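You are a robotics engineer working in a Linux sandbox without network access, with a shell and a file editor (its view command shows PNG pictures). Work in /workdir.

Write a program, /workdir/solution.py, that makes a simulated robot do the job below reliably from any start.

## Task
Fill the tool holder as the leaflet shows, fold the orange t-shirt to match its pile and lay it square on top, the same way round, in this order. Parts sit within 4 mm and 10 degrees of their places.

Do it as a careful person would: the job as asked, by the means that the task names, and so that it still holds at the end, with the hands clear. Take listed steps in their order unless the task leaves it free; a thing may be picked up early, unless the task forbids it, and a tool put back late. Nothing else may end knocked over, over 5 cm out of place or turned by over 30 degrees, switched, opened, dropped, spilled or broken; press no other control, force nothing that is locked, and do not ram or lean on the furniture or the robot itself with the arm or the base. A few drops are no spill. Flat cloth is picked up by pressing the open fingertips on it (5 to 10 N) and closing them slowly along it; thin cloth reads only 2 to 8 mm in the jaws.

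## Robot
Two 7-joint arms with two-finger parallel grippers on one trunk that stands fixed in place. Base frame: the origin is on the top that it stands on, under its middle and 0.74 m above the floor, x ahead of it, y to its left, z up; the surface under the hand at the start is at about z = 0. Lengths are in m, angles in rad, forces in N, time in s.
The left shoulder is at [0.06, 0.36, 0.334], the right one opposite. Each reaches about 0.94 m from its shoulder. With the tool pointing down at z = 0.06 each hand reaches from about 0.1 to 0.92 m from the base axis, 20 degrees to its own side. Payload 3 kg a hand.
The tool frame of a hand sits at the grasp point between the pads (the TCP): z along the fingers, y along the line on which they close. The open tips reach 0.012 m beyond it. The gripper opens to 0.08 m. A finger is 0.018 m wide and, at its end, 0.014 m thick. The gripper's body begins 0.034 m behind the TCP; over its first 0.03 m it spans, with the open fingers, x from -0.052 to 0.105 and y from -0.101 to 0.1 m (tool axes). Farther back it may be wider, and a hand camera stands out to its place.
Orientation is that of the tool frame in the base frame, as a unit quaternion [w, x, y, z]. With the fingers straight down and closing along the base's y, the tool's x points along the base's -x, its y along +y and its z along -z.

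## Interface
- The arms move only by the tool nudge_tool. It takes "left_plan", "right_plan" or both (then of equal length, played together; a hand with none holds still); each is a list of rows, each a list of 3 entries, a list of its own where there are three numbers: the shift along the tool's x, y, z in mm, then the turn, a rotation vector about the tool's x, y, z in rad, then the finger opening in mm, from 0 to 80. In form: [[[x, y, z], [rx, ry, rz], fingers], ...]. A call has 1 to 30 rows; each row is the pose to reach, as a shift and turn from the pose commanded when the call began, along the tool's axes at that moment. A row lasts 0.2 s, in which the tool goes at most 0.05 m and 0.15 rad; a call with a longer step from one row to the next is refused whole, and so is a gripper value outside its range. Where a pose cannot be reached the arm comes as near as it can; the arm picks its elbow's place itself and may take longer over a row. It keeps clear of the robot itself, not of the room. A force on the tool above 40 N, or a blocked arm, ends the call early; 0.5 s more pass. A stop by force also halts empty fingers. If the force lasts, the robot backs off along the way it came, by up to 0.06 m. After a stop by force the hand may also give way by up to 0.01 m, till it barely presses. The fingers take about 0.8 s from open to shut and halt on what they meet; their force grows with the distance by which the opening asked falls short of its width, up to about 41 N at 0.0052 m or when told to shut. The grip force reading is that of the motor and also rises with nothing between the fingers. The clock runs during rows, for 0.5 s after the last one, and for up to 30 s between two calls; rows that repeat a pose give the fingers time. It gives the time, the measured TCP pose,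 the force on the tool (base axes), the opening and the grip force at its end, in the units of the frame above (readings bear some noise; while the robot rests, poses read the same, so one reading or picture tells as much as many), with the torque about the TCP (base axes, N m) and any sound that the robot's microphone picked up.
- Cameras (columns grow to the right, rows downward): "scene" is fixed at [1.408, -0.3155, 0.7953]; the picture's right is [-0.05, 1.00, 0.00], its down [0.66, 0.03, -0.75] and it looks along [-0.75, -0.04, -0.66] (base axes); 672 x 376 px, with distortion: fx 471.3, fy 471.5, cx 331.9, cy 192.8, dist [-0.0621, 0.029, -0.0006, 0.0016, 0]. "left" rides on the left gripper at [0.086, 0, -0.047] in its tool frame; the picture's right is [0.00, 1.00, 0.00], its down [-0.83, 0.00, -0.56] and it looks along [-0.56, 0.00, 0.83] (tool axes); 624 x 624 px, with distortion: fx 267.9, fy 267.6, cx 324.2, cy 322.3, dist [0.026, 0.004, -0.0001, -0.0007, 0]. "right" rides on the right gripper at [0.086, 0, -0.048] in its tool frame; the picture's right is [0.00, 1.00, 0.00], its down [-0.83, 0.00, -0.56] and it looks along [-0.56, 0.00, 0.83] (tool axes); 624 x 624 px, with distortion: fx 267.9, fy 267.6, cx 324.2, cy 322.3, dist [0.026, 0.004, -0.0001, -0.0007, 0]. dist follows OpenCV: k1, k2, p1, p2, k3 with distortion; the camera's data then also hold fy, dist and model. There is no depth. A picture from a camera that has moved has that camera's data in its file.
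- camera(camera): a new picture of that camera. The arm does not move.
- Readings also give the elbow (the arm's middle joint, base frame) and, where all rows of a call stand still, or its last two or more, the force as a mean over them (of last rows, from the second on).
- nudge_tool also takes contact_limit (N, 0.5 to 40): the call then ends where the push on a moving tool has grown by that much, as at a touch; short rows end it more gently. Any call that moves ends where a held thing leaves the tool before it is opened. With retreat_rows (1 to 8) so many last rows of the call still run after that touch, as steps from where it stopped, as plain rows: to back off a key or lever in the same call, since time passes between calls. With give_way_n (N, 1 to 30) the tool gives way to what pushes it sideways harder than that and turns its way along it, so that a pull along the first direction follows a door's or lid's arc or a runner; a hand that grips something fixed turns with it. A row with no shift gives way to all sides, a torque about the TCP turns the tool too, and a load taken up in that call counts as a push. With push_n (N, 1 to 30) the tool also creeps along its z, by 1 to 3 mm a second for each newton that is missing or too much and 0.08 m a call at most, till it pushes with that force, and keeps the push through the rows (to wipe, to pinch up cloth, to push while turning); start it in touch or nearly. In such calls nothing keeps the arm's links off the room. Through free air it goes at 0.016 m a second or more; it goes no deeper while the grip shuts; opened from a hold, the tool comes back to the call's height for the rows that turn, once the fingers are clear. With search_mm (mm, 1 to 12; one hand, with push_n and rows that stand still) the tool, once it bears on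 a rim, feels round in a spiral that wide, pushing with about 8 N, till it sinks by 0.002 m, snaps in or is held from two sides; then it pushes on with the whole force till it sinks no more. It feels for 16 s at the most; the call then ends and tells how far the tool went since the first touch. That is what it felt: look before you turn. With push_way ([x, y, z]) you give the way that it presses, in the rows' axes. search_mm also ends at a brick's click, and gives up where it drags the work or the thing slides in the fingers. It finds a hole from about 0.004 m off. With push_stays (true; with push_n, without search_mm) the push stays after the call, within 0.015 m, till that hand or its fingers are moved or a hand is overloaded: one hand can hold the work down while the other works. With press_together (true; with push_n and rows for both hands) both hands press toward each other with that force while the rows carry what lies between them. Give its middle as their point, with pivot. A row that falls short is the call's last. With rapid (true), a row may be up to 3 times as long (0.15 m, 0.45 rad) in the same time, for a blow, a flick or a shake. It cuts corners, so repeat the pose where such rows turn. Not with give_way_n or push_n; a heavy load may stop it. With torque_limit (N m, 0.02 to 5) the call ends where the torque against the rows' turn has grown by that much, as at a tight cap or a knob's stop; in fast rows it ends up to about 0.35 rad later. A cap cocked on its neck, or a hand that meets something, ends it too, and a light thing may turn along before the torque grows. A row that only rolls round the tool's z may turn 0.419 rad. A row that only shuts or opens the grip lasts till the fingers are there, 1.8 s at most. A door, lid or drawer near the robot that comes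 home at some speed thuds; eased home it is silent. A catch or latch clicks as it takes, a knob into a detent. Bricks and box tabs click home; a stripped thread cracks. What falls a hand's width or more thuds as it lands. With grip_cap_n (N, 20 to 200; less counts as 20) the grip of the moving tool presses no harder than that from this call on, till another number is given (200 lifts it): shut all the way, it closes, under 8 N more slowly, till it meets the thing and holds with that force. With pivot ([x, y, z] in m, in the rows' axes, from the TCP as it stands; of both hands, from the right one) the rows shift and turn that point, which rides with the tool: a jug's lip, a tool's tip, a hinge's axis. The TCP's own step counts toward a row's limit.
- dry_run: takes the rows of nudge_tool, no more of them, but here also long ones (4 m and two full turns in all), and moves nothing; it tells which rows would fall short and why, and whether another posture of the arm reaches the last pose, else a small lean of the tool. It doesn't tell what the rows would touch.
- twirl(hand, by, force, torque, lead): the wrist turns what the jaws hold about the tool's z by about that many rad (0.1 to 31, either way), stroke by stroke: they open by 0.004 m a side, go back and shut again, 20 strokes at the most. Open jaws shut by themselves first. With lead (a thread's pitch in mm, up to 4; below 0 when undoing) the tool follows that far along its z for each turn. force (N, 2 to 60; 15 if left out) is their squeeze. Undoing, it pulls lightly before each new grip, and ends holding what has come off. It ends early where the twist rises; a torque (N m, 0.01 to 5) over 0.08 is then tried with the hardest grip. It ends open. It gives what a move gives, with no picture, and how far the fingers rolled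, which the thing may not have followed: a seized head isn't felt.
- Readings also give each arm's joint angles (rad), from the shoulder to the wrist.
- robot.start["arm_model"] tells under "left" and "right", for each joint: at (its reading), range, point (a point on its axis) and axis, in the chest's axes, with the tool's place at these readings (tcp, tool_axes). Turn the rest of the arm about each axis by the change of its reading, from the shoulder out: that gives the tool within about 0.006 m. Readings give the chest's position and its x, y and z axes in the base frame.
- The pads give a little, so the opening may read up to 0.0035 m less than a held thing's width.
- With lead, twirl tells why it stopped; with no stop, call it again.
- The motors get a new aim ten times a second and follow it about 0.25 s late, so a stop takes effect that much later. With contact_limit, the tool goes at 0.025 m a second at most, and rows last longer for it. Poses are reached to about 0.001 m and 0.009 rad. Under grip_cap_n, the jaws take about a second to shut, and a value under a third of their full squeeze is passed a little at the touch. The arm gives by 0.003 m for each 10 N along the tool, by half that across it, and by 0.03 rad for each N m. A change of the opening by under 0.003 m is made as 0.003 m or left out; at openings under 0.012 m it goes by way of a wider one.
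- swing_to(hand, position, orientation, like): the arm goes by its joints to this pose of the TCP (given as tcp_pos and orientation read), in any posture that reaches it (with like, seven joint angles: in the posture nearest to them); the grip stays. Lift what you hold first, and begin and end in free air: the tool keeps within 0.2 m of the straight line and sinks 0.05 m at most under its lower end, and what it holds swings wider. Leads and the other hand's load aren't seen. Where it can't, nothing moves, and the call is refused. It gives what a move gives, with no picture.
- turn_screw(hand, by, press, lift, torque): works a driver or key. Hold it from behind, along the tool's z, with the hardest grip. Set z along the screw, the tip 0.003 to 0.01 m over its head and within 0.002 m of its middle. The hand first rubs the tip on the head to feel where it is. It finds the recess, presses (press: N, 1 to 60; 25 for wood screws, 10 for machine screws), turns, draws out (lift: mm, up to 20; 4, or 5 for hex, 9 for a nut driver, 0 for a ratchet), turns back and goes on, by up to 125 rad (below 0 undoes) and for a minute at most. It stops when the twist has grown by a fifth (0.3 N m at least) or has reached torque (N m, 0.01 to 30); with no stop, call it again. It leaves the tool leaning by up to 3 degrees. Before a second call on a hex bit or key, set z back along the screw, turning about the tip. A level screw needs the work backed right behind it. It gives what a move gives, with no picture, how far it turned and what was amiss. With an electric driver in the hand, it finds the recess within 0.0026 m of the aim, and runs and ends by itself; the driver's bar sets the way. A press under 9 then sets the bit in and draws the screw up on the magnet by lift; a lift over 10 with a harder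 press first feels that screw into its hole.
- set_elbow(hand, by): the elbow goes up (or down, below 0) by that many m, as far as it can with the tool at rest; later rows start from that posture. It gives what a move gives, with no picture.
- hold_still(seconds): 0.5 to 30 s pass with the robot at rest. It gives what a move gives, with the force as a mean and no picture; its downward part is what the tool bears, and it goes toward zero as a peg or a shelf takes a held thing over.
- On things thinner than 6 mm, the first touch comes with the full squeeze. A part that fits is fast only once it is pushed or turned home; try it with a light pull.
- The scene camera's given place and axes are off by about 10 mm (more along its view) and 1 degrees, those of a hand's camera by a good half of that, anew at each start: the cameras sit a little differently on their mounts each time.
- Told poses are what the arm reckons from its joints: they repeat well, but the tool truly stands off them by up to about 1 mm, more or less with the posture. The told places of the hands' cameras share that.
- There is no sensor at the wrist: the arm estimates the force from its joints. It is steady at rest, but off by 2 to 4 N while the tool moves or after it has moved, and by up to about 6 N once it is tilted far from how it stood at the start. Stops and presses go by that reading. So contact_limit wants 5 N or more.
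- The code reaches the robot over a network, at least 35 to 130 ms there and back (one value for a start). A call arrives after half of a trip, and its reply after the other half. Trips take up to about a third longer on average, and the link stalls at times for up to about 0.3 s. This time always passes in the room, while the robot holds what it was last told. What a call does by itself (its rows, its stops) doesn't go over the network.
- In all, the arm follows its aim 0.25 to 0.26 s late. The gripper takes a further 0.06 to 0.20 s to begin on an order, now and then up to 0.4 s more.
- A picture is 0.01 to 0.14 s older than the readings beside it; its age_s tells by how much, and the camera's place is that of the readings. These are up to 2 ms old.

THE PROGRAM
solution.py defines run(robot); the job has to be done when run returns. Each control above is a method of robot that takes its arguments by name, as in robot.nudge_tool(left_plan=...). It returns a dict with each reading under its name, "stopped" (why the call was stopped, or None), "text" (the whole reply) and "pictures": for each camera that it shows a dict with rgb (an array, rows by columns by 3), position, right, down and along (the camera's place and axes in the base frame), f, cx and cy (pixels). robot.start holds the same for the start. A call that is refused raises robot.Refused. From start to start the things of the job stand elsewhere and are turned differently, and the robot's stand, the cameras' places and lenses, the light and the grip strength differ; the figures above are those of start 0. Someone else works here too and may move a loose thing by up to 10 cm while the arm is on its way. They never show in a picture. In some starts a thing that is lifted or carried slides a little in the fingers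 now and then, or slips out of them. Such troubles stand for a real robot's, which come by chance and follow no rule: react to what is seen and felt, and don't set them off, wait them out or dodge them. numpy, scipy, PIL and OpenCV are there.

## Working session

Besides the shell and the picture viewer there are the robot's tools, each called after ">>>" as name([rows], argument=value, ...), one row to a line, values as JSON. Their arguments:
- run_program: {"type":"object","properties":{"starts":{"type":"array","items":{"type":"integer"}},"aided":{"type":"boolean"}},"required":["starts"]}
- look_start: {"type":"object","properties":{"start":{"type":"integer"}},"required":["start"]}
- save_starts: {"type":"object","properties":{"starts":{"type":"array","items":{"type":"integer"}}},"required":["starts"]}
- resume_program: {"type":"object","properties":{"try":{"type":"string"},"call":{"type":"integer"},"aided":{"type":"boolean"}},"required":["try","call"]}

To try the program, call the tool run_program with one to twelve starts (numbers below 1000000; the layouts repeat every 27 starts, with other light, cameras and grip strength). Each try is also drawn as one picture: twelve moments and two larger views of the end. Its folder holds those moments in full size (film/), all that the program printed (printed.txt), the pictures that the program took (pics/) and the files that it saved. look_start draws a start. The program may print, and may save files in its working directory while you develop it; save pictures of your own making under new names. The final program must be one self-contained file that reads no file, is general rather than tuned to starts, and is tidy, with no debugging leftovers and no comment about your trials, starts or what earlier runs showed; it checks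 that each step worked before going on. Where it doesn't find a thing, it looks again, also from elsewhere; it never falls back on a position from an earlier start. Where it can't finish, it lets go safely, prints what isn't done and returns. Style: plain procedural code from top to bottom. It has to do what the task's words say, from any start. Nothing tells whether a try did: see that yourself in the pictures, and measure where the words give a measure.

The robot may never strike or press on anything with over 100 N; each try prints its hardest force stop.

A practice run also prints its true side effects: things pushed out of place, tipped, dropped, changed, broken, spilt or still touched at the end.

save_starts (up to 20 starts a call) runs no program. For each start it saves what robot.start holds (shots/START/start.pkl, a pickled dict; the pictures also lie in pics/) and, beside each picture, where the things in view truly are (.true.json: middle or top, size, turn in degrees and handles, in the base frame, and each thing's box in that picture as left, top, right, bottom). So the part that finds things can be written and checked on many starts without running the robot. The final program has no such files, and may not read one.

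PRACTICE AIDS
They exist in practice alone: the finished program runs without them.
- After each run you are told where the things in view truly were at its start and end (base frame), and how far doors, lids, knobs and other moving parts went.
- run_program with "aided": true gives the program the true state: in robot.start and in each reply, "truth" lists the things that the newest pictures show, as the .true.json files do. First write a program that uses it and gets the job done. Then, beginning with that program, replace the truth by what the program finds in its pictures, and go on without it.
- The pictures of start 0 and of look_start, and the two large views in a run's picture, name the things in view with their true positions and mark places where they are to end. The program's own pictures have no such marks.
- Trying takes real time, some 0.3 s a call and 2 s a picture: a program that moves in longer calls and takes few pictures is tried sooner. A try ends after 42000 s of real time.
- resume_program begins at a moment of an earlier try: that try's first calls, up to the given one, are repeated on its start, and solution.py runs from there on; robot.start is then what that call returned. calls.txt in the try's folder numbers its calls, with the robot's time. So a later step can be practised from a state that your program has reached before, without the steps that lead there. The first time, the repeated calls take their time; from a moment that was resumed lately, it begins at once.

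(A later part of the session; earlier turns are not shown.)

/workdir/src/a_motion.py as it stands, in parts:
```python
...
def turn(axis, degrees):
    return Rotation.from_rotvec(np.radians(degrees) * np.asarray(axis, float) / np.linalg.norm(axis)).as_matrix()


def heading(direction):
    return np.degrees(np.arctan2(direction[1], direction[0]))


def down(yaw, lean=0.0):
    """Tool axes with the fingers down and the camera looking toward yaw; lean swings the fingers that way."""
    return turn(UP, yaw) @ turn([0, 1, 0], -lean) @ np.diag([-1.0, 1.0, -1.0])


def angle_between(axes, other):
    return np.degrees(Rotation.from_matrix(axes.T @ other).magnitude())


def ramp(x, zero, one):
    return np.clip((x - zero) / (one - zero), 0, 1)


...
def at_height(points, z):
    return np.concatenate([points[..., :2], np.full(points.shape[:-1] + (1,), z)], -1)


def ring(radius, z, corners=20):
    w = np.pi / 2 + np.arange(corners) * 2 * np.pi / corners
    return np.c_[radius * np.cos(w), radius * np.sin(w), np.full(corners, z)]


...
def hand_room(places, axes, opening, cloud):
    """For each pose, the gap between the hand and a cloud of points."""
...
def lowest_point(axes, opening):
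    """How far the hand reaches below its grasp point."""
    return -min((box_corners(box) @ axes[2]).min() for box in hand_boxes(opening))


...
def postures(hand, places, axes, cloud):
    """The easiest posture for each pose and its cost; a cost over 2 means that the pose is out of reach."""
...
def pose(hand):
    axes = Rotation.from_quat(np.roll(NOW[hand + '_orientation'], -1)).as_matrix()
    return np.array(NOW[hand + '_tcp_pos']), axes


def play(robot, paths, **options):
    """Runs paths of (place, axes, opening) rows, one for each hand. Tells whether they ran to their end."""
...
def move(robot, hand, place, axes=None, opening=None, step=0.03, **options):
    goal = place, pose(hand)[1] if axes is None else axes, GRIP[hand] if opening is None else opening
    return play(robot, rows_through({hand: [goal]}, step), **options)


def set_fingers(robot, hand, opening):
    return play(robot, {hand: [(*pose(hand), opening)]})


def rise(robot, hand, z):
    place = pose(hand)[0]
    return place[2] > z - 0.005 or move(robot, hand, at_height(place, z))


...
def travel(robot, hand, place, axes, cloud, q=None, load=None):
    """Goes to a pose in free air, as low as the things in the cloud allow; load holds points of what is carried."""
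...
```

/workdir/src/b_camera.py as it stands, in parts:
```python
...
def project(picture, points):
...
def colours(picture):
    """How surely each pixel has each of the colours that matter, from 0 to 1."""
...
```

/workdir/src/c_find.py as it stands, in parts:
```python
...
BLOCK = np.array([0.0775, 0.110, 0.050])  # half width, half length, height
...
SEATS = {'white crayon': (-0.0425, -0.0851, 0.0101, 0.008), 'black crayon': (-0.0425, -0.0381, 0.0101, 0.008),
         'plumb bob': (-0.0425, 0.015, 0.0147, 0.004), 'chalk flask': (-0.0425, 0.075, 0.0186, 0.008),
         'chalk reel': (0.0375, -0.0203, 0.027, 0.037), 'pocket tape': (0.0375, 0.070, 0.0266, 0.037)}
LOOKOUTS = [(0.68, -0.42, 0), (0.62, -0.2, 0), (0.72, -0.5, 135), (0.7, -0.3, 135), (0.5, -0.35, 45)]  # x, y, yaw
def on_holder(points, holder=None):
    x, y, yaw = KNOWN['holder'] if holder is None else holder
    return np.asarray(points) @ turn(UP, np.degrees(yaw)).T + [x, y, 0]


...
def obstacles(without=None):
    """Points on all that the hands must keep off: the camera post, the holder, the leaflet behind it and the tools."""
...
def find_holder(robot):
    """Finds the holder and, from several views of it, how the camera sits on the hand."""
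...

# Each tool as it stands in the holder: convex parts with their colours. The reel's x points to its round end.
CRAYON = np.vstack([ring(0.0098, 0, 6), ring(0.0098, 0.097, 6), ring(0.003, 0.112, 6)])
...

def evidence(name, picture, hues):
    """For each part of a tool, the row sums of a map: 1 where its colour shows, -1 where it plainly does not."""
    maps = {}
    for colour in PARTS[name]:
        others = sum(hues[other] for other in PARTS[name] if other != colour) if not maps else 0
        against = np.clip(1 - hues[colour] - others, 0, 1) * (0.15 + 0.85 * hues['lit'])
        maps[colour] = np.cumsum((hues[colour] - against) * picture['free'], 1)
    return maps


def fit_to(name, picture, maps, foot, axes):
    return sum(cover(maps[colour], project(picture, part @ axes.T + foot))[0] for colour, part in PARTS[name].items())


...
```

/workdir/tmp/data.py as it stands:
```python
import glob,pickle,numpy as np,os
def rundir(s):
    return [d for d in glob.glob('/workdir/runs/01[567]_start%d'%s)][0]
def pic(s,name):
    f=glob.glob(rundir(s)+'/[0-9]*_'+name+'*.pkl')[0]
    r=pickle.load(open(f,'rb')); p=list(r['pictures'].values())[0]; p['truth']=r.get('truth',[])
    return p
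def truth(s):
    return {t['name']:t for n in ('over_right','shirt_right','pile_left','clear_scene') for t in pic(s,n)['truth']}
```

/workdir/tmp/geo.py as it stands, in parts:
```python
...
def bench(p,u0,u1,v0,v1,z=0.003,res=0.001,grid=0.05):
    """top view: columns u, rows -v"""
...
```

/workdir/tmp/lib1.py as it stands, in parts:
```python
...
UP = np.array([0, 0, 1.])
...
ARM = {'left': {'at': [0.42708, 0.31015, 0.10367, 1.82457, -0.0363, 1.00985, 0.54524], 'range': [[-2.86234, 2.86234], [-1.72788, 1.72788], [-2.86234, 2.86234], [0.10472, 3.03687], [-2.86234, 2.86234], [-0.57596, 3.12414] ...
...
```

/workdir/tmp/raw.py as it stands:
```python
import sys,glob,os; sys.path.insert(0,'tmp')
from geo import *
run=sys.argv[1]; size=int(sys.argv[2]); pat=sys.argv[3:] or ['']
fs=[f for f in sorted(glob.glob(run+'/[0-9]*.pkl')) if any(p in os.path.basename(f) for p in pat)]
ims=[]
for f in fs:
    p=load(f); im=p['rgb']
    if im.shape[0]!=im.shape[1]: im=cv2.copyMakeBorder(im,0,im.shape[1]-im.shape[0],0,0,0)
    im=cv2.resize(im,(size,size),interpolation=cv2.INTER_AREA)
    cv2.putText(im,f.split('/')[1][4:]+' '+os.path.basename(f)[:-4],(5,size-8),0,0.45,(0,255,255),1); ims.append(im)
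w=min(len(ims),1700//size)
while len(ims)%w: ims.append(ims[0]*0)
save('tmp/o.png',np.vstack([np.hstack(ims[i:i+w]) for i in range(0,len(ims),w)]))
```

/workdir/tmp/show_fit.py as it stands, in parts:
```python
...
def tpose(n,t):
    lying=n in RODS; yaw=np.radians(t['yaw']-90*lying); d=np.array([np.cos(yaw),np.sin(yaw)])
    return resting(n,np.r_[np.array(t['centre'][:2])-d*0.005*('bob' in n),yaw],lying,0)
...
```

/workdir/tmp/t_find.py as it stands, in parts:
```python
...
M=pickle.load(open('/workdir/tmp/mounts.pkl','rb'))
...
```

View /workdir/tmp/o.png

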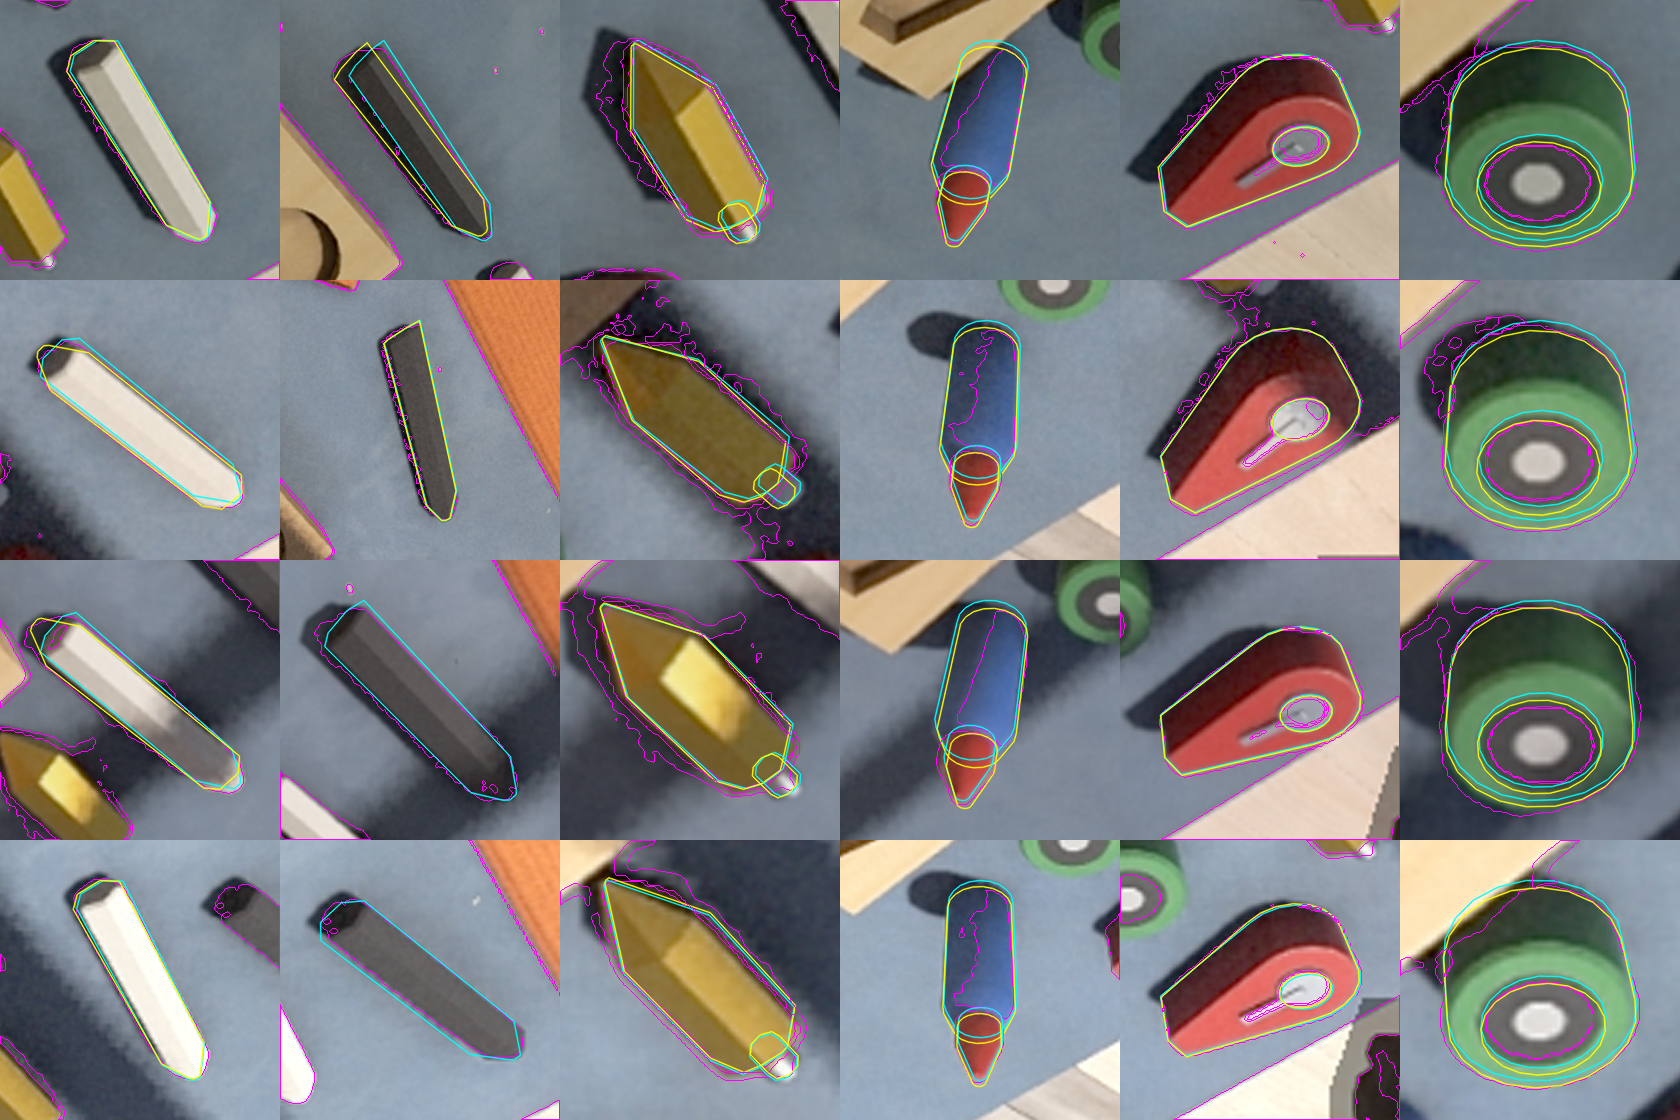

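```bash
cd /workdir; cat runs/031_start2/printed.txt | cut -c1-420 | head -30; grep -h "crayon\|bob" runs/028_start2/printed.txt runs/029_start2/printed.txt runs/030_start2/printed.txt | cut -c1-330 | head -12; python3 - <<'E'
import sys; sys.path.insert(0,'tmp')
from data import *
for k,t in truth(6).items(): print(t)
E
```

```text
   settle [0.0011 0.0078]
   settle [0.0006 0.0062]
shut right uvz [ 0.3731 -0.8449  0.0282] F [0.0, -1.2, -0.2] w 0.0517 g 22.1 q [0.093, 1.098, -0.061, 1.253, -0.654, 0.468, -1.874]
{'name': 'chalk reel', 'centre': [0.88, -0.348, 0.016], 'size': [0.098, 0.052, 0.032], 'yaw': 143.0, 'tilt': 0, 'foot_top_z': [0.0, 0.032]}
   settle [0.0011 0.01  ]
   settle [0.0008 0.0085]
above right uvz [ 0.3101 -0.6798  0.0334] F [-0.2, -1.9, -1.0] w 0.0517 g 21.8 q [0.387, 0.731, -0.23, 1.908, -0.923, 0.363, -1.267]
{'name': 'chalk reel', 'centre': [0.717, -0.278, 0.021], 'size': [0.098, 0.052, 0.032], 'yaw': 135.0, 'tilt': 0, 'foot_top_z': [0.005, 0.037]} [ 0.70003571 -0.26162951  0.        ]
  stopped: stopped in row 4 (right hand): the force on the tool changed by as much as was asked; the commanded pose now lies on the row's line, as far along as the tool got
touch right uvz [ 0.3106 -0.6802  0.028 ] F [0.2, -2.1, 1.1] w 0.0517 g 22.4 q [0.387, 0.745, -0.234, 1.901, -0.929, 0.356, -1.258]
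{'name': 'chalk reel', 'centre': [0.717, -0.278, 0.016], 'size': [0.098, 0.052, 0.032], 'yaw': 135.0, 'tilt': 0, 'foot_top_z': [0.0, 0.032]}
{'name': 'chalk reel', 'centre': [0.717, -0.278, 0.016], 'size': [0.098, 0.052, 0.032], 'yaw': 135.0, 'tilt': 0, 'foot_top_z': [0.0, 0.032]}
   settle [0.0009 0.0023]
   settle [0.0009 0.0038]
shut right uvz [ 0.3107 -0.6798  0.0305] F [0.2, -1.0, 0.7] w 0.0513 g 22.4 q [0.113, 0.735, 0.047, 1.852, -0.377, 0.492, -1.81]
{'name': 'chalk reel', 'centre': [0.717, -0.277, 0.016], 'size': [0.098, 0.052, 0.032], 'yaw': 135.0, 'tilt': 0, 'foot_top_z': [0.0, 0.032]}
   settle [0.0009 0.006 ]
   settle [0.0006 0.0073]
above right uvz [ 0.1906 -0.8694  0.0861] F [-0.1, -1.2, -0.9] w 0.0513 g 21.9 q [-0.211, 0.728, 0.056, 1.696, -0.264, 0.599, -2.244]
{'name': 'chalk reel', 'centre': [0.766, -0.497, 0.072], 'size': [0.098, 0.052, 0.032], 'yaw': 135.0, 'tilt': 0, 'foot_top_z': [0.056, 0.088]} [ 0.74974532 -0.48104474  0.        ]
touch right uvz [ 0.1899 -0.8696  0.0726] F [-0.3, -1.1, -0.1] w 0.0513 g 22.3 q [-0.209, 0.754, 0.052, 1.689, -0.269, 0.579, -2.239]
{'name': 'chalk reel', 'centre': [0.766, -0.497, 0.058], 'size': [0.098, 0.052, 0.032], 'yaw': 135.0, 'tilt': 0, 'foot_top_z': [0.042, 0.074]}
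{'name': 'chalk reel', 'centre': [0.766, -0.497, 0.053], 'size': [0.098, 0.052, 0.032], 'yaw': 136.0, 'tilt': 0, 'foot_top_z': [0.037, 0.069]}
   settle [0.004  0.0136]
   settle [0.004  0.0136]
  short right 0.0041 0.008 [] [-0.086, 0.942, 0.037, 1.468, -0.105, 0.56, -2.955]
  stopped: stopped in row 1 (right hand): the force on the tool passed its limit at 42 N (the readings are from after the stop); the commanded pose is now the measured one
shut right uvz [ 0.283  -0.8522  0.0331] F [-0.6, -0.8, -0.1] w 0.0508 g 22.0 q [-0.089, 0.946, 0.04, 1.459, -0.105, 0.572, -2.951]
{'name': 'pocket tape', 'centre': [0.802, -0.401, 0.015], 'size': [0.052, 0.052, 0.03], 'yaw': 139.0, 'tilt': 0, 'foot_top_z': [0.0, 0.03]}
   settle [0.0011 0.0065]
{'name': 'white crayon', 'centre': [0.739, -0.585, 0.113], 'size': [0.02, 0.017, 0.112], 'yaw': 45.0, 'tilt': 0, 'foot_top_z': [0.057, 0.169]} [ 0.7389973  -0.58343381  0.        ]
{'name': 'white crayon', 'centre': [0.738, -0.582, 0.064], 'size': [0.02, 0.017, 0.112], 'yaw': 46.0, 'tilt': 1, 'foot_top_z': [0.008, 0.12]}
{'name': 'white crayon', 'centre': [0.738, -0.583, 0.064], 'size': [0.02, 0.017, 0.112], 'yaw': 46.0, 'tilt': 0, 'foot_top_z': [0.008, 0.12]}
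{'name': 'black crayon', 'centre': [0.707, -0.551, 0.111], 'size': [0.02, 0.017, 0.112], 'yaw': 45.0, 'tilt': 0, 'foot_top_z': [0.055, 0.167]} [ 0.70576328 -0.55019979  0.        ]
{'name': 'black crayon', 'centre': [0.705, -0.548, 0.065], 'size': [0.02, 0.017, 0.112], 'yaw': 47.0, 'tilt': 2, 'foot_top_z': [0.008, 0.121]}
{'name': 'black crayon', 'centre': [0.705, -0.55, 0.064], 'size': [0.02, 0.017, 0.112], 'yaw': 46.0, 'tilt': 0, 'foot_top_z': [0.008, 0.12]}
{'name': 'plumb bob', 'centre': [0.668, -0.513, 0.1], 'size': [0.029, 0.025, 0.089], 'yaw': 44.0, 'tilt': 0, 'foot_top_z': [0.055, 0.144]} [ 0.66821591 -0.51265242  0.        ]
{'name': 'plumb bob', 'centre': [0.669, -0.515, 0.049], 'size': [0.029, 0.025, 0.089], 'yaw': 44.0, 'tilt': 6, 'foot_top_z': [0.004, 0.095]}
{'name': 'plumb bob', 'centre': [0.669, -0.515, 0.048], 'size': [0.029, 0.025, 0.089], 'yaw': 44.0, 'tilt': 7, 'foot_top_z': [0.003, 0.094]}
{'name': 'chalk reel', 'centre': [0.949, -0.332, 0.016], 'size': [0.098, 0.052, 0.032], 'yaw': 126.0, 'tilt': 0, 'foot_top_z': [0.0, 0.032]}
{'name': 'pocket tape', 'centre': [0.844, -0.376, 0.015], 'size': [0.052, 0.052, 0.03], 'yaw': 126.0, 'tilt': 0, 'foot_top_z': [0.0, 0.03]}
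{'name': 'plumb bob', 'centre': [0.795, -0.298, 0.013], 'size': [0.029, 0.025, 0.089], 'yaw': 125.0, 'tilt': 90, 'foot_top_z': [0.0, 0.025]}
{'name': 'white crayon', 'centre': [0.74, -0.251, 0.009], 'size': [0.02, 0.017, 0.112], 'yaw': 135.0, 'tilt': 90, 'foot_top_z': [0.0, 0.017]}
{'name': 'black crayon', 'centre': [0.676, -0.253, 0.009], 'size': [0.02, 0.017, 0.112], 'yaw': 134.0, 'tilt': 90, 'foot_top_z': [0.0, 0.017]}
{'name': 'chalk flask', 'centre': [0.918, -0.465, 0.051], 'size': [0.036, 0.036, 0.102], 'yaw': 134.0, 'tilt': 0, 'foot_top_z': [0.0, 0.102]}
{'name': 'orange t-shirt', 'centre': [0.453, -0.155, 0.002], 'corners': [[0.508, 0.158, 0.002], [0.169, -0.051, 0.003], [0.558, -0.439, 0.003], [0.766, -0.1, 0.003]], 'top_z': 0.007, 'own_corners': [[0.508, 0.158, 0.002], [0.766, -0.1, 0.003], [0.558, -0.439, 0.003], [0.169, -0.051, 0.003]], 'lies_open': 1.0, 'neck': [0.295, -0.313, 0.002]}
{'name': 'tool holder leaflet', 'centre': [0.66, -0.696, 0.133], 'size': [0.42, 0.193, 0.265], 'yaw': 141.0, 'tilt': 0, 'foot_top_z': [0.0, 0.265]}
{'name': 'folded orange t-shirt', 'centre': [0.161, 0.155, 0.01], 'size': [0.215, 0.244, 0.021], 'yaw': 139.0, 'tilt': 0, 'foot_top_z': [-0.002, 0.022]}
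```

```bash
cd /workdir; ls runs/028_start2 runs/030_start2 | grep pkl | tr '\n' ' '; python3 tmp/raw.py runs/028_start2 420 near above shut
```

```text
00_over_right.pkl 01_hover_right.pkl 02_shut_right.pkl 03_lifted_right.pkl 04_high_right.pkl 05_above_right.pkl 06_above_scene.pkl 07_search_right.pkl 08_done_right.pkl 09_hover_right.pkl 10_shut_right.pkl 11_lifted_right.pkl 12_high_right.pkl 13_above_right.pkl 14_above_scene.pkl 15_search_right.pkl 16_done_right.pkl 17_hover_right.pkl 18_shut_right.pkl 19_lifted_right.pkl 20_high_right.pkl 21_above_right.pkl 22_above_scene.pkl 23_search_right.pkl 24_done_right.pkl 00_hand45_left.pkl 01_hand135_left.pkl 02_hand-45_left.pkl 03_reel_right.pkl 04_reel_right.pkl 05_pocket_right.pkl 
```

View /workdir/tmp/o.png

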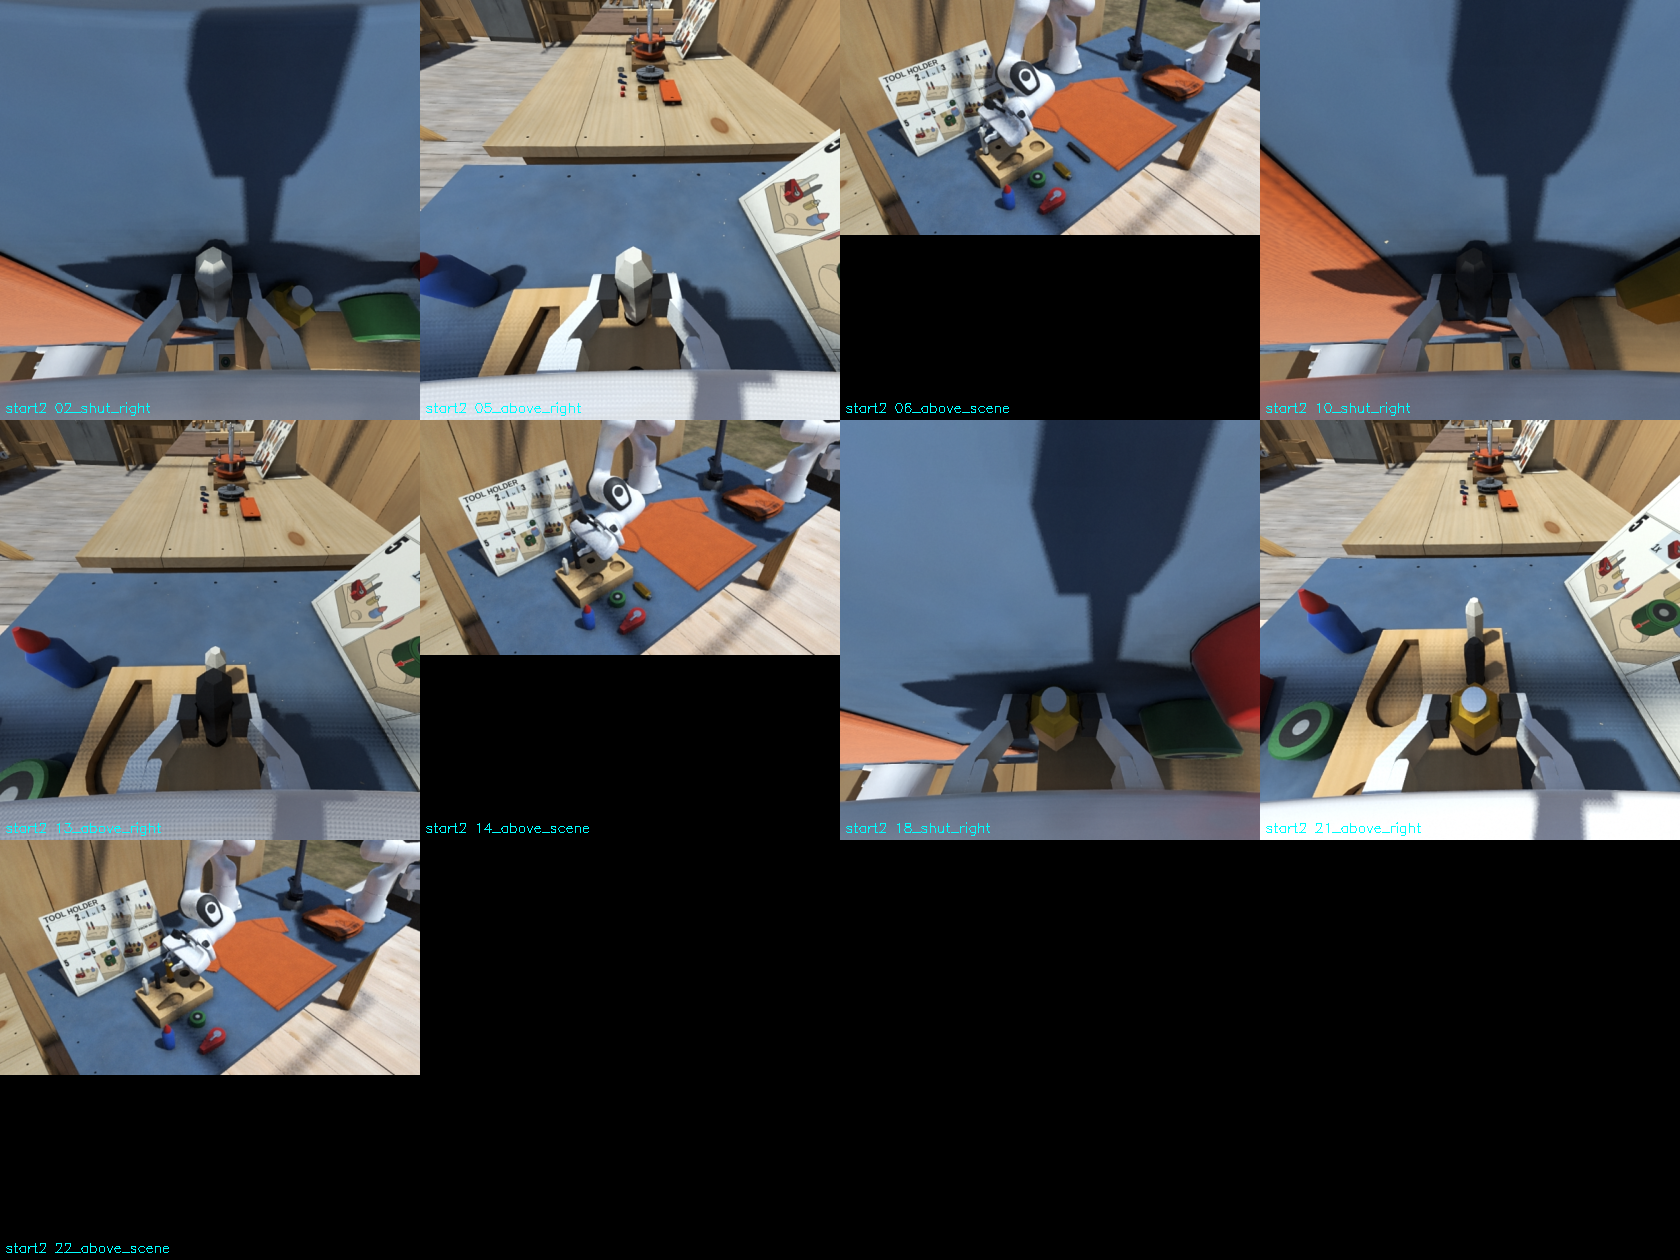

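```bash
cd /workdir; python3 - <<'E'
s=open('src/c_find.py').read()
a=s.index("# Each tool as it stands in the holder"); b=s.index("def evidence(")
new='''def lathed(corners, *profile):
    return np.array([ring(radius, z, corners) for radius, z in profile])


# Each tool as it stands in the holder: convex parts, given as stacks of rings, by their colours.
# The reel's x points to its round end.
CRAYON = lathed(6, (0.0098, 0), (0.0098, 0.097), (0.003, 0.112))
TEARDROP = np.vstack([np.roll(ring(0.026, 0, 24), 13, 0)[:15], [[-0.072, 0.008, 0], [-0.072, -0.008, 0]]])
PARTS = {'white crayon': {'grey': CRAYON}, 'black crayon': {'grey': CRAYON},
         'plumb bob': {'brass': lathed(6, (0.001, 0), (0.0143, 0.028), (0.0143, 0.072), (0.007, 0.079)),
                       'grey': lathed(12, (0.005, 0.079), (0.005, 0.089))},
         'chalk flask': {'blue': lathed(20, (0.018, 0), (0.018, 0.064), (0.013, 0.074)),
                         'red': lathed(20, (0.0105, 0.074), (0.0105, 0.084), (0.003, 0.102))},
         'chalk reel': {'red': np.array([TEARDROP, TEARDROP + [0, 0, 0.0275]]), 'grey': lathed(20, (0.012, 0.031))},
         'pocket tape': {'green': lathed(24, (0.026, 0), (0.026, 0.026), (0.023, 0.029)), 'grey': lathed(20, (0.017, 0.03))}}
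RODS = ('white crayon', 'black crayon', 'plumb bob')


def body(name):
    return next(iter(PARTS[name].values())).reshape(-1, 3)


def tool_points(name):
    """Points spread over a tool's surface, in its own frame."""
    clouds = []
    for part in PARTS[name].values():
        rings = np.concatenate([part, part[-1:] * [0, 0, 1]])
        clouds += [np.linspace(a, b, 2 + int(abs(a - b).max() / 0.01)).reshape(-1, 3) for a, b in zip(rings, rings[1:])]
    cloud = np.vstack(clouds)
    return cloud[np.unique(np.round(cloud / 0.005), axis=0, return_index=True)[1]]


def resting(name, x, lying, z):
    """The pose of a tool that stands or lies at the height z with its middle and yaw given by x."""
    axes = turn(UP, np.degrees(x[2]))
    if lying:
        axes = axes @ np.array([[0, 0, 1], [0, -1, 0], [1, 0, 0]])
    middle = axes @ (body(name).min(0) + body(name).max(0)) / 2
    return np.array([x[0] - middle[0], x[1] - middle[1], z - (body(name) @ axes[2]).min()]), axes


'''
s=s[:a]+new+s[b:]
s=s.replace("project(picture, part @ axes.T + foot)","project(picture, part.reshape(-1, 3) @ axes.T + foot)")
open('src/c_find.py','w').write(s)
E
cat > src/d_tools.py <<'E'


# ---------------------------------------------------------------- seating the tools

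def opening_for(name):
    return 2000 * SEATS[name][2] + 18


def seat_of(name):
    x, y, _, floor = SEATS[name]
    return on_holder([x, y, floor]), turn(UP, np.degrees(KNOWN['holder'][2]) + 90)


def is_lying(axes):
    return abs(axes[2, 2]) < 0.7


def grips(name, lying):
    """Ways to hold a tool: their costs, and the hand's places and axes in the tool's own frame.

    Those that cost 1 or more only serve to shift the tool on the bench.
    """
    if lying:
        along = {'plumb bob': 0.067, 'chalk flask': 0.058}.get(name, 0.076)
        ways = [(abs(lean - 18) / 30, along, 0, down(180, lean)) for lean in (18, 12, 6)]
        ways += [(1 - lean / 200, along - 0.02, 0, down(yaw, lean)) for yaw in (0, 180) for lean in (0, -20, -40)]
    elif name == 'chalk flask':
        ways = [(abs(lean + 50) / 100, 0, 0.06, down(0, lean)) for lean in (-40, -50, -65)]
    elif name == 'chalk reel':
        ways = [(abs(lean) / 80 + (abs(slant) / 20) ** 2, 0, 0.029, down(yaw + slant, lean))
                for yaw in (0, 180) for slant in (0, -7, 7, -14, 14, -28, 28, -40, 40) for lean in (0, 10, -10, -20, -30, -45)]
    else:
        ways = [(abs(lean) / 80, 0, 0.029, down(0, lean)) for lean in (0, -10, -25, -40)]
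    foot, axes = resting(name, np.zeros(3), lying, 0)
    places = [at_height(foot + along * axes[:, 2], max(z, lowest_point(hand, opening_for(name)) + 0.002)) for _, along, z, hand in ways]
    return np.array([way[0] for way in ways]), (places - foot) @ axes, axes.T @ np.array([way[3] for way in ways])


def easiest(name, holds, foot, axes, spins, lifts=(0,)):
    """For each hold, the best way to have the hand on the tool at a pose that may be spun about the vertical and lifted.

    Gives the costs, the tool's poses and the arm's postures; a cost over 2 means that there is no way.
    """
    cloud, count = obstacles(name), len(holds[0])
    spun = np.array([turn(UP, spin) @ axes for spin in spins])
    places = foot + np.einsum('sij,hj->hsi', spun, holds[0]).reshape(-1, 3)
    hands = (spun @ holds[1][:, None]).reshape(-1, 3, 3)
    heights = np.r_[lifts, max(lifts) + np.array([0.015, 0.035, 0.06])]
    rooms = np.array([hand_room(places + z * UP, hands, opening_for(name), cloud) for z in heights])
    rooms = np.minimum.accumulate(rooms[::-1])[::-1][:len(lifts)]
    costs = 0.6 * ramp(rooms, 0.012, 0.002) ** 2 + 3 * ramp(rooms, 0.0025, 0.001) + 50 * np.array(lifts)[:, None]
    lift, cost, q = np.take(lifts, costs.argmin(0)), costs.min(0), np.zeros((len(places), 7))
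    clear = cost < 2
    if clear.any():
        q[clear], effort = postures('right', (places + lift[:, None] * UP)[clear], hands[clear], cloud)
        cost[clear] += effort
    best = cost.reshape(count, -1).argmin(1)
    index = np.arange(count) * len(spins) + best
    return cost[index], [(foot + z * UP, frame) for z, frame in zip(lift[index], spun[best])], q[index]


def ways_to_seat(name, holds):
    floor = SEATS[name][3]
    return easiest(name, holds, *seat_of(name), [0] if name == 'chalk reel' else range(0, 360, 8),
                   np.arange(0.001, min(0.026, BLOCK[2] - floor - 0.005), 0.002))


def ways_to_shift(name, holds, lying):
    """The best ways to put the tool down in easy reach, on the clearest spot before the holder."""
    yaw = KNOWN['holder'][2] + (not lying) * np.pi / 2
    spots = [resting(name, np.r_[on_holder([x, y, 0])[:2], yaw], lying, 0) for x in (0.15, 0.18) for y in np.arange(0.16, -0.1, -0.03)]
    cloud = obstacles(name)
    rooms = [np.linalg.norm((tool_points(name) @ axes.T + foot)[::5, None] - cloud, axis=2).min() for foot, axes in spots]
    return easiest(name, holds, *spots[np.minimum(rooms, 0.045).argmax()], (0, -15, 15) if lying or name == 'chalk reel' else range(0, 360, 15))


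def plan_pick(name):
    """The hold, the tool's pose and the arm's posture for picking a tool up, and whether it can then be seated."""
    foot, axes = PLACES[name]
    lying = is_lying(axes)
    costs, *holds = grips(name, lying)
    picks, poses, q = easiest(name, holds, foot, axes, [0] if lying or name == 'chalk reel' else range(0, 360, 12))
    for direct in (True, False):
        usable = np.flatnonzero((picks < 2) & ((costs < 1) | (not direct)))
        if len(usable):
            some = [hold[usable] for hold in holds]
            puts = (ways_to_seat(name, some) if direct else ways_to_shift(name, some, lying))[0]
            if puts.min() < 2:
                k = usable[np.argmin(costs[usable] + picks[usable] + puts + 9 * (puts >= 2))]
                return (holds[0][k], holds[1][k]), poses[k], q[k], direct
    raise RuntimeError(f'there is no way to take the {name}')


def hand_on(hold, foot, axes):
    return foot + axes @ hold[0], axes @ hold[1]


def settle(robot, place, axes):
    """Moves the right hand to a pose and takes out what is left over."""
    for _ in range(3):
        if not move(robot, 'right', place, axes, step=0.015):
            return False
        if np.linalg.norm(pose('right')[0] - place) < 6e-4 and angle_between(pose('right')[1], axes) < 0.4:
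            break
    return True


def holding(name):
    return abs(NOW['right_width'] - 2 * SEATS[name][2] + 0.002) < 0.008


def let_go(robot, name):
    set_fingers(robot, 'right', opening_for(name))
    rise(robot, 'right', pose('right')[0][2] + 0.07)


def pick_up(robot, name):
    """Takes a tool. Gives its hold and whether it can be seated with it, or None where it has to be tried anew."""
    hold, (foot, axes), q, direct = plan_pick(name)
    place, hand = hand_on(hold, foot, axes)
    travel(robot, 'right', place + 0.06 * UP, hand, obstacles(), q)
    set_fingers(robot, 'right', opening_for(name))
    seen = look_again(photo(robot), name, foot, axes)
    if seen is None:
        return None
    place, hand = hand_on(hold, *seen)
    move(robot, 'right', place + 0.045 * UP, hand)
    if move(robot, 'right', place + 0.001 * UP, hand, step=0.005, contact_limit=8) and settle(robot, place, hand):
        set_fingers(robot, 'right', 0)
        hold = (pose('right')[0] - seen[0]) @ seen[1], seen[1].T @ pose('right')[1]
        del PLACES[name]
        if holding(name):
            photo(robot)
            move(robot, 'right', place + 0.04 * UP)
            return hold, direct
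    let_go(robot, name)
    return None


def put_down(robot, name, hold, direct):
    """Carries the held tool to its seat, or else to an easier spot, and lets it go there."""
    holds = [np.array([part]) for part in hold]
    (cost,), ((foot, axes),), (q,) = ways_to_seat(name, holds) if direct else ways_to_shift(name, holds, is_lying(pose('right')[1] @ hold[1].T))
    place, hand = hand_on(hold, foot, axes)
    depth = BLOCK[2] - foot[2] if direct else 0
    above = place + (depth + 0.007) * UP
    print('  put', direct, round(cost, 2), 'z', foot[2].round(3), 'heading', round(heading(-hand[:, 0])))
    travel(robot, 'right', above, hand, obstacles(name), q, (tool_points(name) - hold[0]) @ hold[1])
    settle(robot, above, hand)
    photo(robot)
    if not holding(name):
        return let_go(robot, name)
    move(robot, 'right', place, hand, step=0.005, contact_limit=6)
    if direct and pose('right')[0][2] > above[2] - 0.011:
        play(robot, {'right': [(*pose('right'), 0)] * 3}, push_n=6, push_way=(-UP @ hand).tolist(), search_mm=6)
    PLACES[name] = foot, axes
    let_go(robot, name)


def seat_tool(robot, name):
    for _ in range(5):
        if name not in PLACES:
            look_round(robot, name)
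        taken = pick_up(robot, name)
        if taken:
            put_down(robot, name, *taken)
            if is_seated(robot, name):
                return
    raise RuntimeError(f'the {name} would not go into its seat')


def look_round(robot, name):
    for x, y, yaw in LOOKOUTS:
        travel(robot, 'right', np.array([x, y, 0.25]), down(yaw), obstacles())
        if spot_tools(photo(robot), [name]):
            return
    raise RuntimeError(f'the {name} was not found')
E
cat > tmp/dev_gather.py <<'E'


import pickle
LOG = []
def _wrap(robot):
    class R:
        start, Refused = robot.start, robot.Refused
        def __getattr__(self, k):
            f = getattr(robot, k)
            def g(**kw):
                r = f(**kw)
                if k == 'camera':
                    NOW['truth'] = r.get('truth', [])
                else:
                    r.pop('truth', None)
                    if r['stopped']: print('   stop', r['clock'], k, {a: b for a, b in kw.items() if 'plan' not in a}, r['stopped'][:110])
                    extra = [l for l in r['text'].split('\n') if any(w in l for w in ('sound', 'heard', 'went', 'short', 'thud', 'click'))]
                    if extra: print('   text', r['clock'], [e[:160] for e in extra])
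                return r
            return g
    return R()

_photo = photo
def photo(robot):
    import sys
    p = _photo(robot); f = sys._getframe(1)
    keep = {k: f.f_locals[k] for k in ('name', 'hold', 'direct') if k in f.f_locals}
    tag = f.f_code.co_name
    pickle.dump(dict(picture={k: v for k, v in p.items() if k != 'free'}, now={k: v for k, v in NOW.items() if k != 'pictures'}, known=KNOWN, places=PLACES, tag=tag, **keep), open('%02d_%s.pkl' % (len(LOG), tag), 'wb')); LOG.append(tag)
    if 'name' in keep:
        t = true_thing(keep['name'])
        if t:
            P, A = pose('right')
            print('  ', len(LOG) - 1, tag, NOW['clock'], t['centre'], 'yaw', t['yaw'], 'tilt', t['tilt'], 'in hand', np.round((t['centre'] - P) @ A * 1000, 1), 'w', NOW['right_width'])
    return p

def true_thing(name):
    return next((t for t in NOW['truth'] if t['name'] == name), None)

def true_place(name):
    t = true_thing(name)
    if t is None: return None
    lying = t['tilt'] > 45; yaw = np.radians(t['yaw'] - 90 * lying); d = np.array([np.cos(yaw), np.sin(yaw)])
    return resting(name, np.r_[np.array(t['centre'][:2]) - d * {'plumb bob': 0.005, 'chalk flask': 0.014}.get(name, 0) * lying, yaw], lying, 0.05 * (t['foot_top_z'][0] > 0.04))

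def spot_tools(picture, names):
    found = [n for n in names if true_place(n) is not None]
    PLACES.update({n: true_place(n) for n in found})
    return found

def look_again(picture, name, foot, axes):
    old = dict(PLACES); spot_tools(picture, [n for n in SEATS if n not in DONE])
    for n in old:
        d = np.linalg.norm(old[n][0] - PLACES[n][0])
        if d > 0.006: print('   MOVED', n, round(d, 3), round(angle_between(old[n][1], PLACES[n][1])))
    if np.linalg.norm(PLACES[name][0] - foot) > 0.012: return None
    return PLACES[name] if is_lying(axes) or name == 'chalk reel' else (PLACES[name][0], axes)

DONE = []
def is_seated(robot, name):
    photo(robot); t = true_thing(name)
    ok = t and abs(t['foot_top_z'][0] - SEATS[name][3]) < 0.003 and np.linalg.norm(t['centre'][:2] - seat_of(name)[0][:2]) < 0.03
    print(name, 'seated' if ok else 'NOT seated', t and t['foot_top_z'])
    if ok: DONE.append(name); PLACES[name] = seat_of(name)
    else: PLACES.pop(name, None); spot_tools(None, [name])
    return ok

def run(robot):
    robot = _wrap(robot)
    NOW.update(robot.start); GRIP.update(left=80, right=80); KNOWN.update(arms=robot.start['arm_model'], mount=np.zeros(6))
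    print(find_holder(robot), np.round(KNOWN['holder'], 4), np.round(KNOWN['mount'], 4))
    for name in SEATS:
        try:
            seat_tool(robot, name)
        except RuntimeError as e:
            print(e); break
    rise(robot, 'right', 0.2)
E
cat > tmp/t_plan.py <<'E'
import sys; sys.path.insert(0,'/workdir/tmp')
from t_find import *; from show_fit import tpose; from lib1 import ARM
exec(open('/workdir/src/d_tools.py').read())
KNOWN['arms']=ARM; NOW['chest position']=np.array([0,0,0.334])
for s in map(int,sys.argv[1:]) if sys.argv[1:] else range(26):
    T=truth(s); KNOWN['holder']=M[s][6:]; PLACES.update({n:tpose(n,T[n]) for n in SEATS}); line='%2d'%s; t0=time.time()
    for n in SEATS:
        try:
            hold,(foot,axes),q,direct=plan_pick(n); hs=[np.array([p]) for p in hold]
            c0=easiest(n,hs,foot,axes,[0])[0][0]
            (c,),((f,a),),_=ways_to_seat(n,hs) if direct else ways_to_shift(n,hs,is_lying(axes))
            H=axes@hold[1]; G=a@hold[1]
            line+=' |%s%.1f %.1f y%4.0f l%3.0f y%4.0f d%2.0f'%(' ' if direct else '*',c0,c,heading(np.cross(H[:,1],UP)),-np.degrees(np.arcsin(H[2,0])),heading(np.cross(G[:,1],UP)),1000*(f[2]-SEATS[n][3]*direct))
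        except RuntimeError: line+=' | NO WAY'+' '*21
        PLACES[n]=seat_of(n)
    print(line,'%.0fs'%(time.time()-t0),flush=True)
E
python3 tmp/t_plan.py
```

```text
 0 |*1.0 0.2 y-140 l 18 y-135 d 8 |*0.0 0.1 y-147 l 18 y-135 d 8 |*0.4 0.0 y-126 l  6 y-150 d12 | 0.0 0.3 y 118 l-50 y  87 d 5 | 0.0 0.5 y -41 l 10 y -52 d 1 | 0.0 0.3 y -86 l -0 y -81 d 3 8s
 1 | NO WAY                      |*0.0 0.1 y-142 l 18 y-135 d 8 |*0.6 0.0 y-136 l 18 y-150 d12 | 0.0 0.3 y 110 l-50 y  87 d 5 |*0.2 0.0 y 128 l-45 y 127 d 0 | 0.0 0.3 y-178 l -0 y -81 d 3 7s
 2 | NO WAY                      |*0.1 0.1 y-137 l 18 y-135 d 8 |*0.3 0.0 y-138 l 18 y-150 d12 | 0.0 0.3 y 121 l-50 y  87 d 5 | 0.0 0.5 y -44 l 10 y -52 d 1 | 0.0 0.3 y  20 l -0 y -81 d 3 8s
 3 | 0.2 1.8 y-140 l 18 y  71 d11 | NO WAY                      |*0.2 0.0 y-145 l 12 y-150 d12 | 0.0 0.3 y-158 l-40 y  95 d 3 | 0.0 0.5 y -49 l 10 y -52 d 1 | 0.0 0.3 y-105 l -0 y -81 d 3 7s
 4 |*0.3 0.4 y-133 l 12 y-120 d 8 |*0.0 0.1 y-147 l 18 y-135 d 8 |*0.0 0.0 y  53 l-20 y  30 d12 | 0.0 0.3 y 145 l-40 y  95 d 3 | 0.4 0.7 y 139 l-20 y 135 d 7 | 0.0 0.3 y -80 l -0 y -81 d 3 8s
 5 | 0.3 1.8 y-133 l 18 y  63 d13 |*0.1 0.2 y-135 l 18 y-135 d 8 |*0.6 0.0 y-132 l 18 y-150 d12 | 0.0 0.3 y 117 l-50 y  87 d 5 | 0.0 0.5 y -40 l 10 y -52 d 1 | 0.0 0.3 y -84 l -0 y -81 d 3 8s
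 6 |*0.3 0.3 y-135 l  6 y-135 d 8 |*0.1 0.0 y-136 l 18 y-150 d 8 |*0.2 0.0 y-145 l  6 y-150 d12 | 0.1 0.3 y 134 l-50 y  87 d 5 |*0.4 0.1 y 154 l-45 y 148 d 0 | 0.1 0.3 y-162 l -0 y 167 d 3 7s
 7 |*0.3 0.3 y-147 l 18 y-135 d 8 |*1.3 0.0 y-141 l 18 y-150 d 8 | NO WAY                      | 0.0 0.3 y 123 l-50 y  87 d 5 | 0.0 0.7 y 119 l-20 y 135 d 7 | 0.0 0.3 y -76 l -0 y -81 d 3 6s
 8 |*0.2 0.1 y-146 l 18 y-135 d 8 |*0.0 0.1 y-143 l 18 y-135 d 8 |*0.2 0.0 y-143 l 12 y-150 d12 | 0.0 0.3 y 127 l-50 y  87 d 5 | 0.0 0.7 y 128 l-20 y 135 d 7 | 0.0 0.3 y -72 l -0 y -81 d 3 8s
 9 |*0.1 0.2 y-139 l 18 y-150 d 8 |*0.1 0.0 y-131 l 18 y-150 d 8 |*0.2 0.0 y-141 l  6 y-150 d12 | 0.0 0.3 y 115 l-50 y  87 d 5 | 0.0 0.5 y -57 l 10 y -52 d 1 | 0.0 0.3 y -96 l -0 y -81 d 3 8s
10 | 0.1 1.2 y-140 l 18 y  63 d21 |*0.2 0.1 y-115 l 18 y-135 d 8 |*0.4 0.0 y-132 l  6 y-150 d12 | 0.0 0.3 y 114 l-40 y  95 d 3 | 0.0 0.5 y -43 l 10 y -52 d 1 | 0.0 0.3 y 166 l -0 y -81 d 3 8s
11 | NO WAY                      | NO WAY                      |*0.0 0.0 y  50 l -0 y  60 d12 | 0.0 0.3 y 154 l-40 y  95 d 3 | 0.4 0.7 y 123 l-20 y 135 d 7 | 0.0 0.3 y  33 l -0 y -81 d 3 6s
12 | NO WAY                      |*0.1 0.0 y-131 l 18 y-150 d 8 |*0.3 0.0 y-136 l 18 y-150 d12 | 0.0 0.3 y 118 l-50 y  87 d 5 | 0.0 0.5 y -40 l 10 y -52 d 1 | 0.0 0.3 y -90 l -0 y -81 d 3 7s
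13 | 0.3 1.8 y-142 l 18 y  71 d15 | NO WAY                      | NO WAY                      | 0.1 0.3 y  93 l-50 y  87 d 5 | 0.0 0.5 y -34 l 10 y -52 d 1 | 0.0 0.3 y  27 l -0 y -81 d 3 6s
14 | 0.5 1.8 y-129 l 18 y  87 d11 |*0.3 0.1 y-124 l 18 y-135 d 8 |*0.1 0.0 y-150 l 18 y-150 d12 | 0.0 0.3 y-139 l-40 y  95 d 3 | 0.0 0.7 y 139 l-20 y 135 d 7 | 0.0 0.3 y -99 l -0 y -81 d 3 8s
15 | 0.5 1.5 y-142 l 18 y  63 d15 |*0.2 0.1 y-143 l 18 y-135 d 8 | NO WAY                      | 0.0 0.3 y 103 l-50 y  87 d 5 |*0.0 0.0 y 127 l-30 y 127 d 0 | 0.0 0.3 y -76 l -0 y -81 d 3 7s
16 | 0.4 1.4 y-136 l 18 y  63 d17 |*0.0 0.0 y-140 l 18 y-150 d 8 |*1.0 0.0 y-137 l -0 y-150 d12 | 0.0 0.3 y 108 l-50 y  87 d 5 | 0.7 0.7 y 130 l-20 y 135 d 7 | 0.0 0.3 y 166 l -0 y -81 d 3 7s
17 | NO WAY                      |*0.1 0.0 y-159 l 18 y-150 d 8 |*0.4 0.0 y-149 l 18 y-150 d12 | 0.0 0.3 y 108 l-50 y  87 d 5 | 0.0 0.7 y 135 l-20 y 135 d 7 | 0.0 0.3 y  16 l -0 y -81 d 3 9s
18 |*0.8 0.2 y-129 l 18 y-135 d 8 |*0.0 0.0 y-163 l 18 y-150 d 8 |*0.7 0.0 y-135 l 18 y-150 d12 | 0.0 0.3 y 128 l-50 y  87 d 5 | 0.2 0.7 y 125 l-20 y 135 d 7 | 0.0 0.3 y -99 l -0 y -81 d 3 10s
19 |*0.5 0.2 y-126 l  6 y-120 d 8 | NO WAY                      |*0.6 0.0 y-130 l  6 y-150 d12 | 0.0 0.3 y 112 l-50 y  87 d 5 | 0.0 0.5 y -44 l 10 y -52 d 1 | 0.0 0.3 y -97 l -0 y -81 d 3 8s
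20 | NO WAY                      |*0.1 0.1 y-128 l 18 y-135 d 8 |*0.5 0.0 y-134 l 18 y-150 d12 | 0.0 0.3 y-155 l-40 y  95 d 3 | 0.5 0.7 y 124 l-20 y 135 d 7 | 0.0 0.3 y -92 l -0 y -81 d 3 9s
21 |*0.1 0.2 y  42 l-20 y  45 d 8 |*0.3 0.0 y-121 l 18 y-150 d 8 |*0.6 0.0 y-135 l 18 y-150 d12 | 0.0 0.3 y 123 l-50 y  87 d 5 |*0.0 0.0 y 138 l-30 y 127 d 0 | 0.0 0.3 y 163 l -0 y -81 d 3 10s
22 |*0.1 0.5 y-143 l 12 y-135 d 8 |*0.6 0.0 y-123 l 18 y-150 d 8 |*0.8 0.0 y-136 l  6 y-150 d12 | 0.0 0.3 y 140 l-50 y  87 d 5 |*0.0 0.0 y 136 l-45 y 127 d 0 | 0.0 0.3 y  14 l -0 y 167 d 3 10s
23 | NO WAY                      |*0.1 0.1 y-138 l 18 y-135 d 8 |*0.4 0.0 y-136 l 18 y-150 d12 | 0.0 0.3 y  99 l-50 y  87 d 5 | 0.0 0.7 y 143 l-20 y 135 d 7 | 0.0 0.3 y  29 l -0 y -81 d 3 8s
24 | NO WAY                      |*0.3 0.1 y-118 l 18 y-135 d 8 |*0.6 0.0 y-132 l 18 y-150 d12 | 0.0 0.3 y 103 l-50 y  87 d 5 |*0.1 0.0 y 127 l-45 y 134 d 0 | 0.0 0.3 y  26 l -0 y -81 d 3 8s
25 |*0.4 0.1 y  41 l-20 y  60 d 8 |*0.0 0.1 y-151 l 18 y-135 d 8 |*0.3 0.0 y-140 l 18 y-150 d12 | 0.0 0.3 y 110 l-50 y  87 d 5 | 0.2 0.5 y 132 l-10 y 128 d 1 | 0.0 0.3 y 165 l -0 y -81 d 3 9s
```

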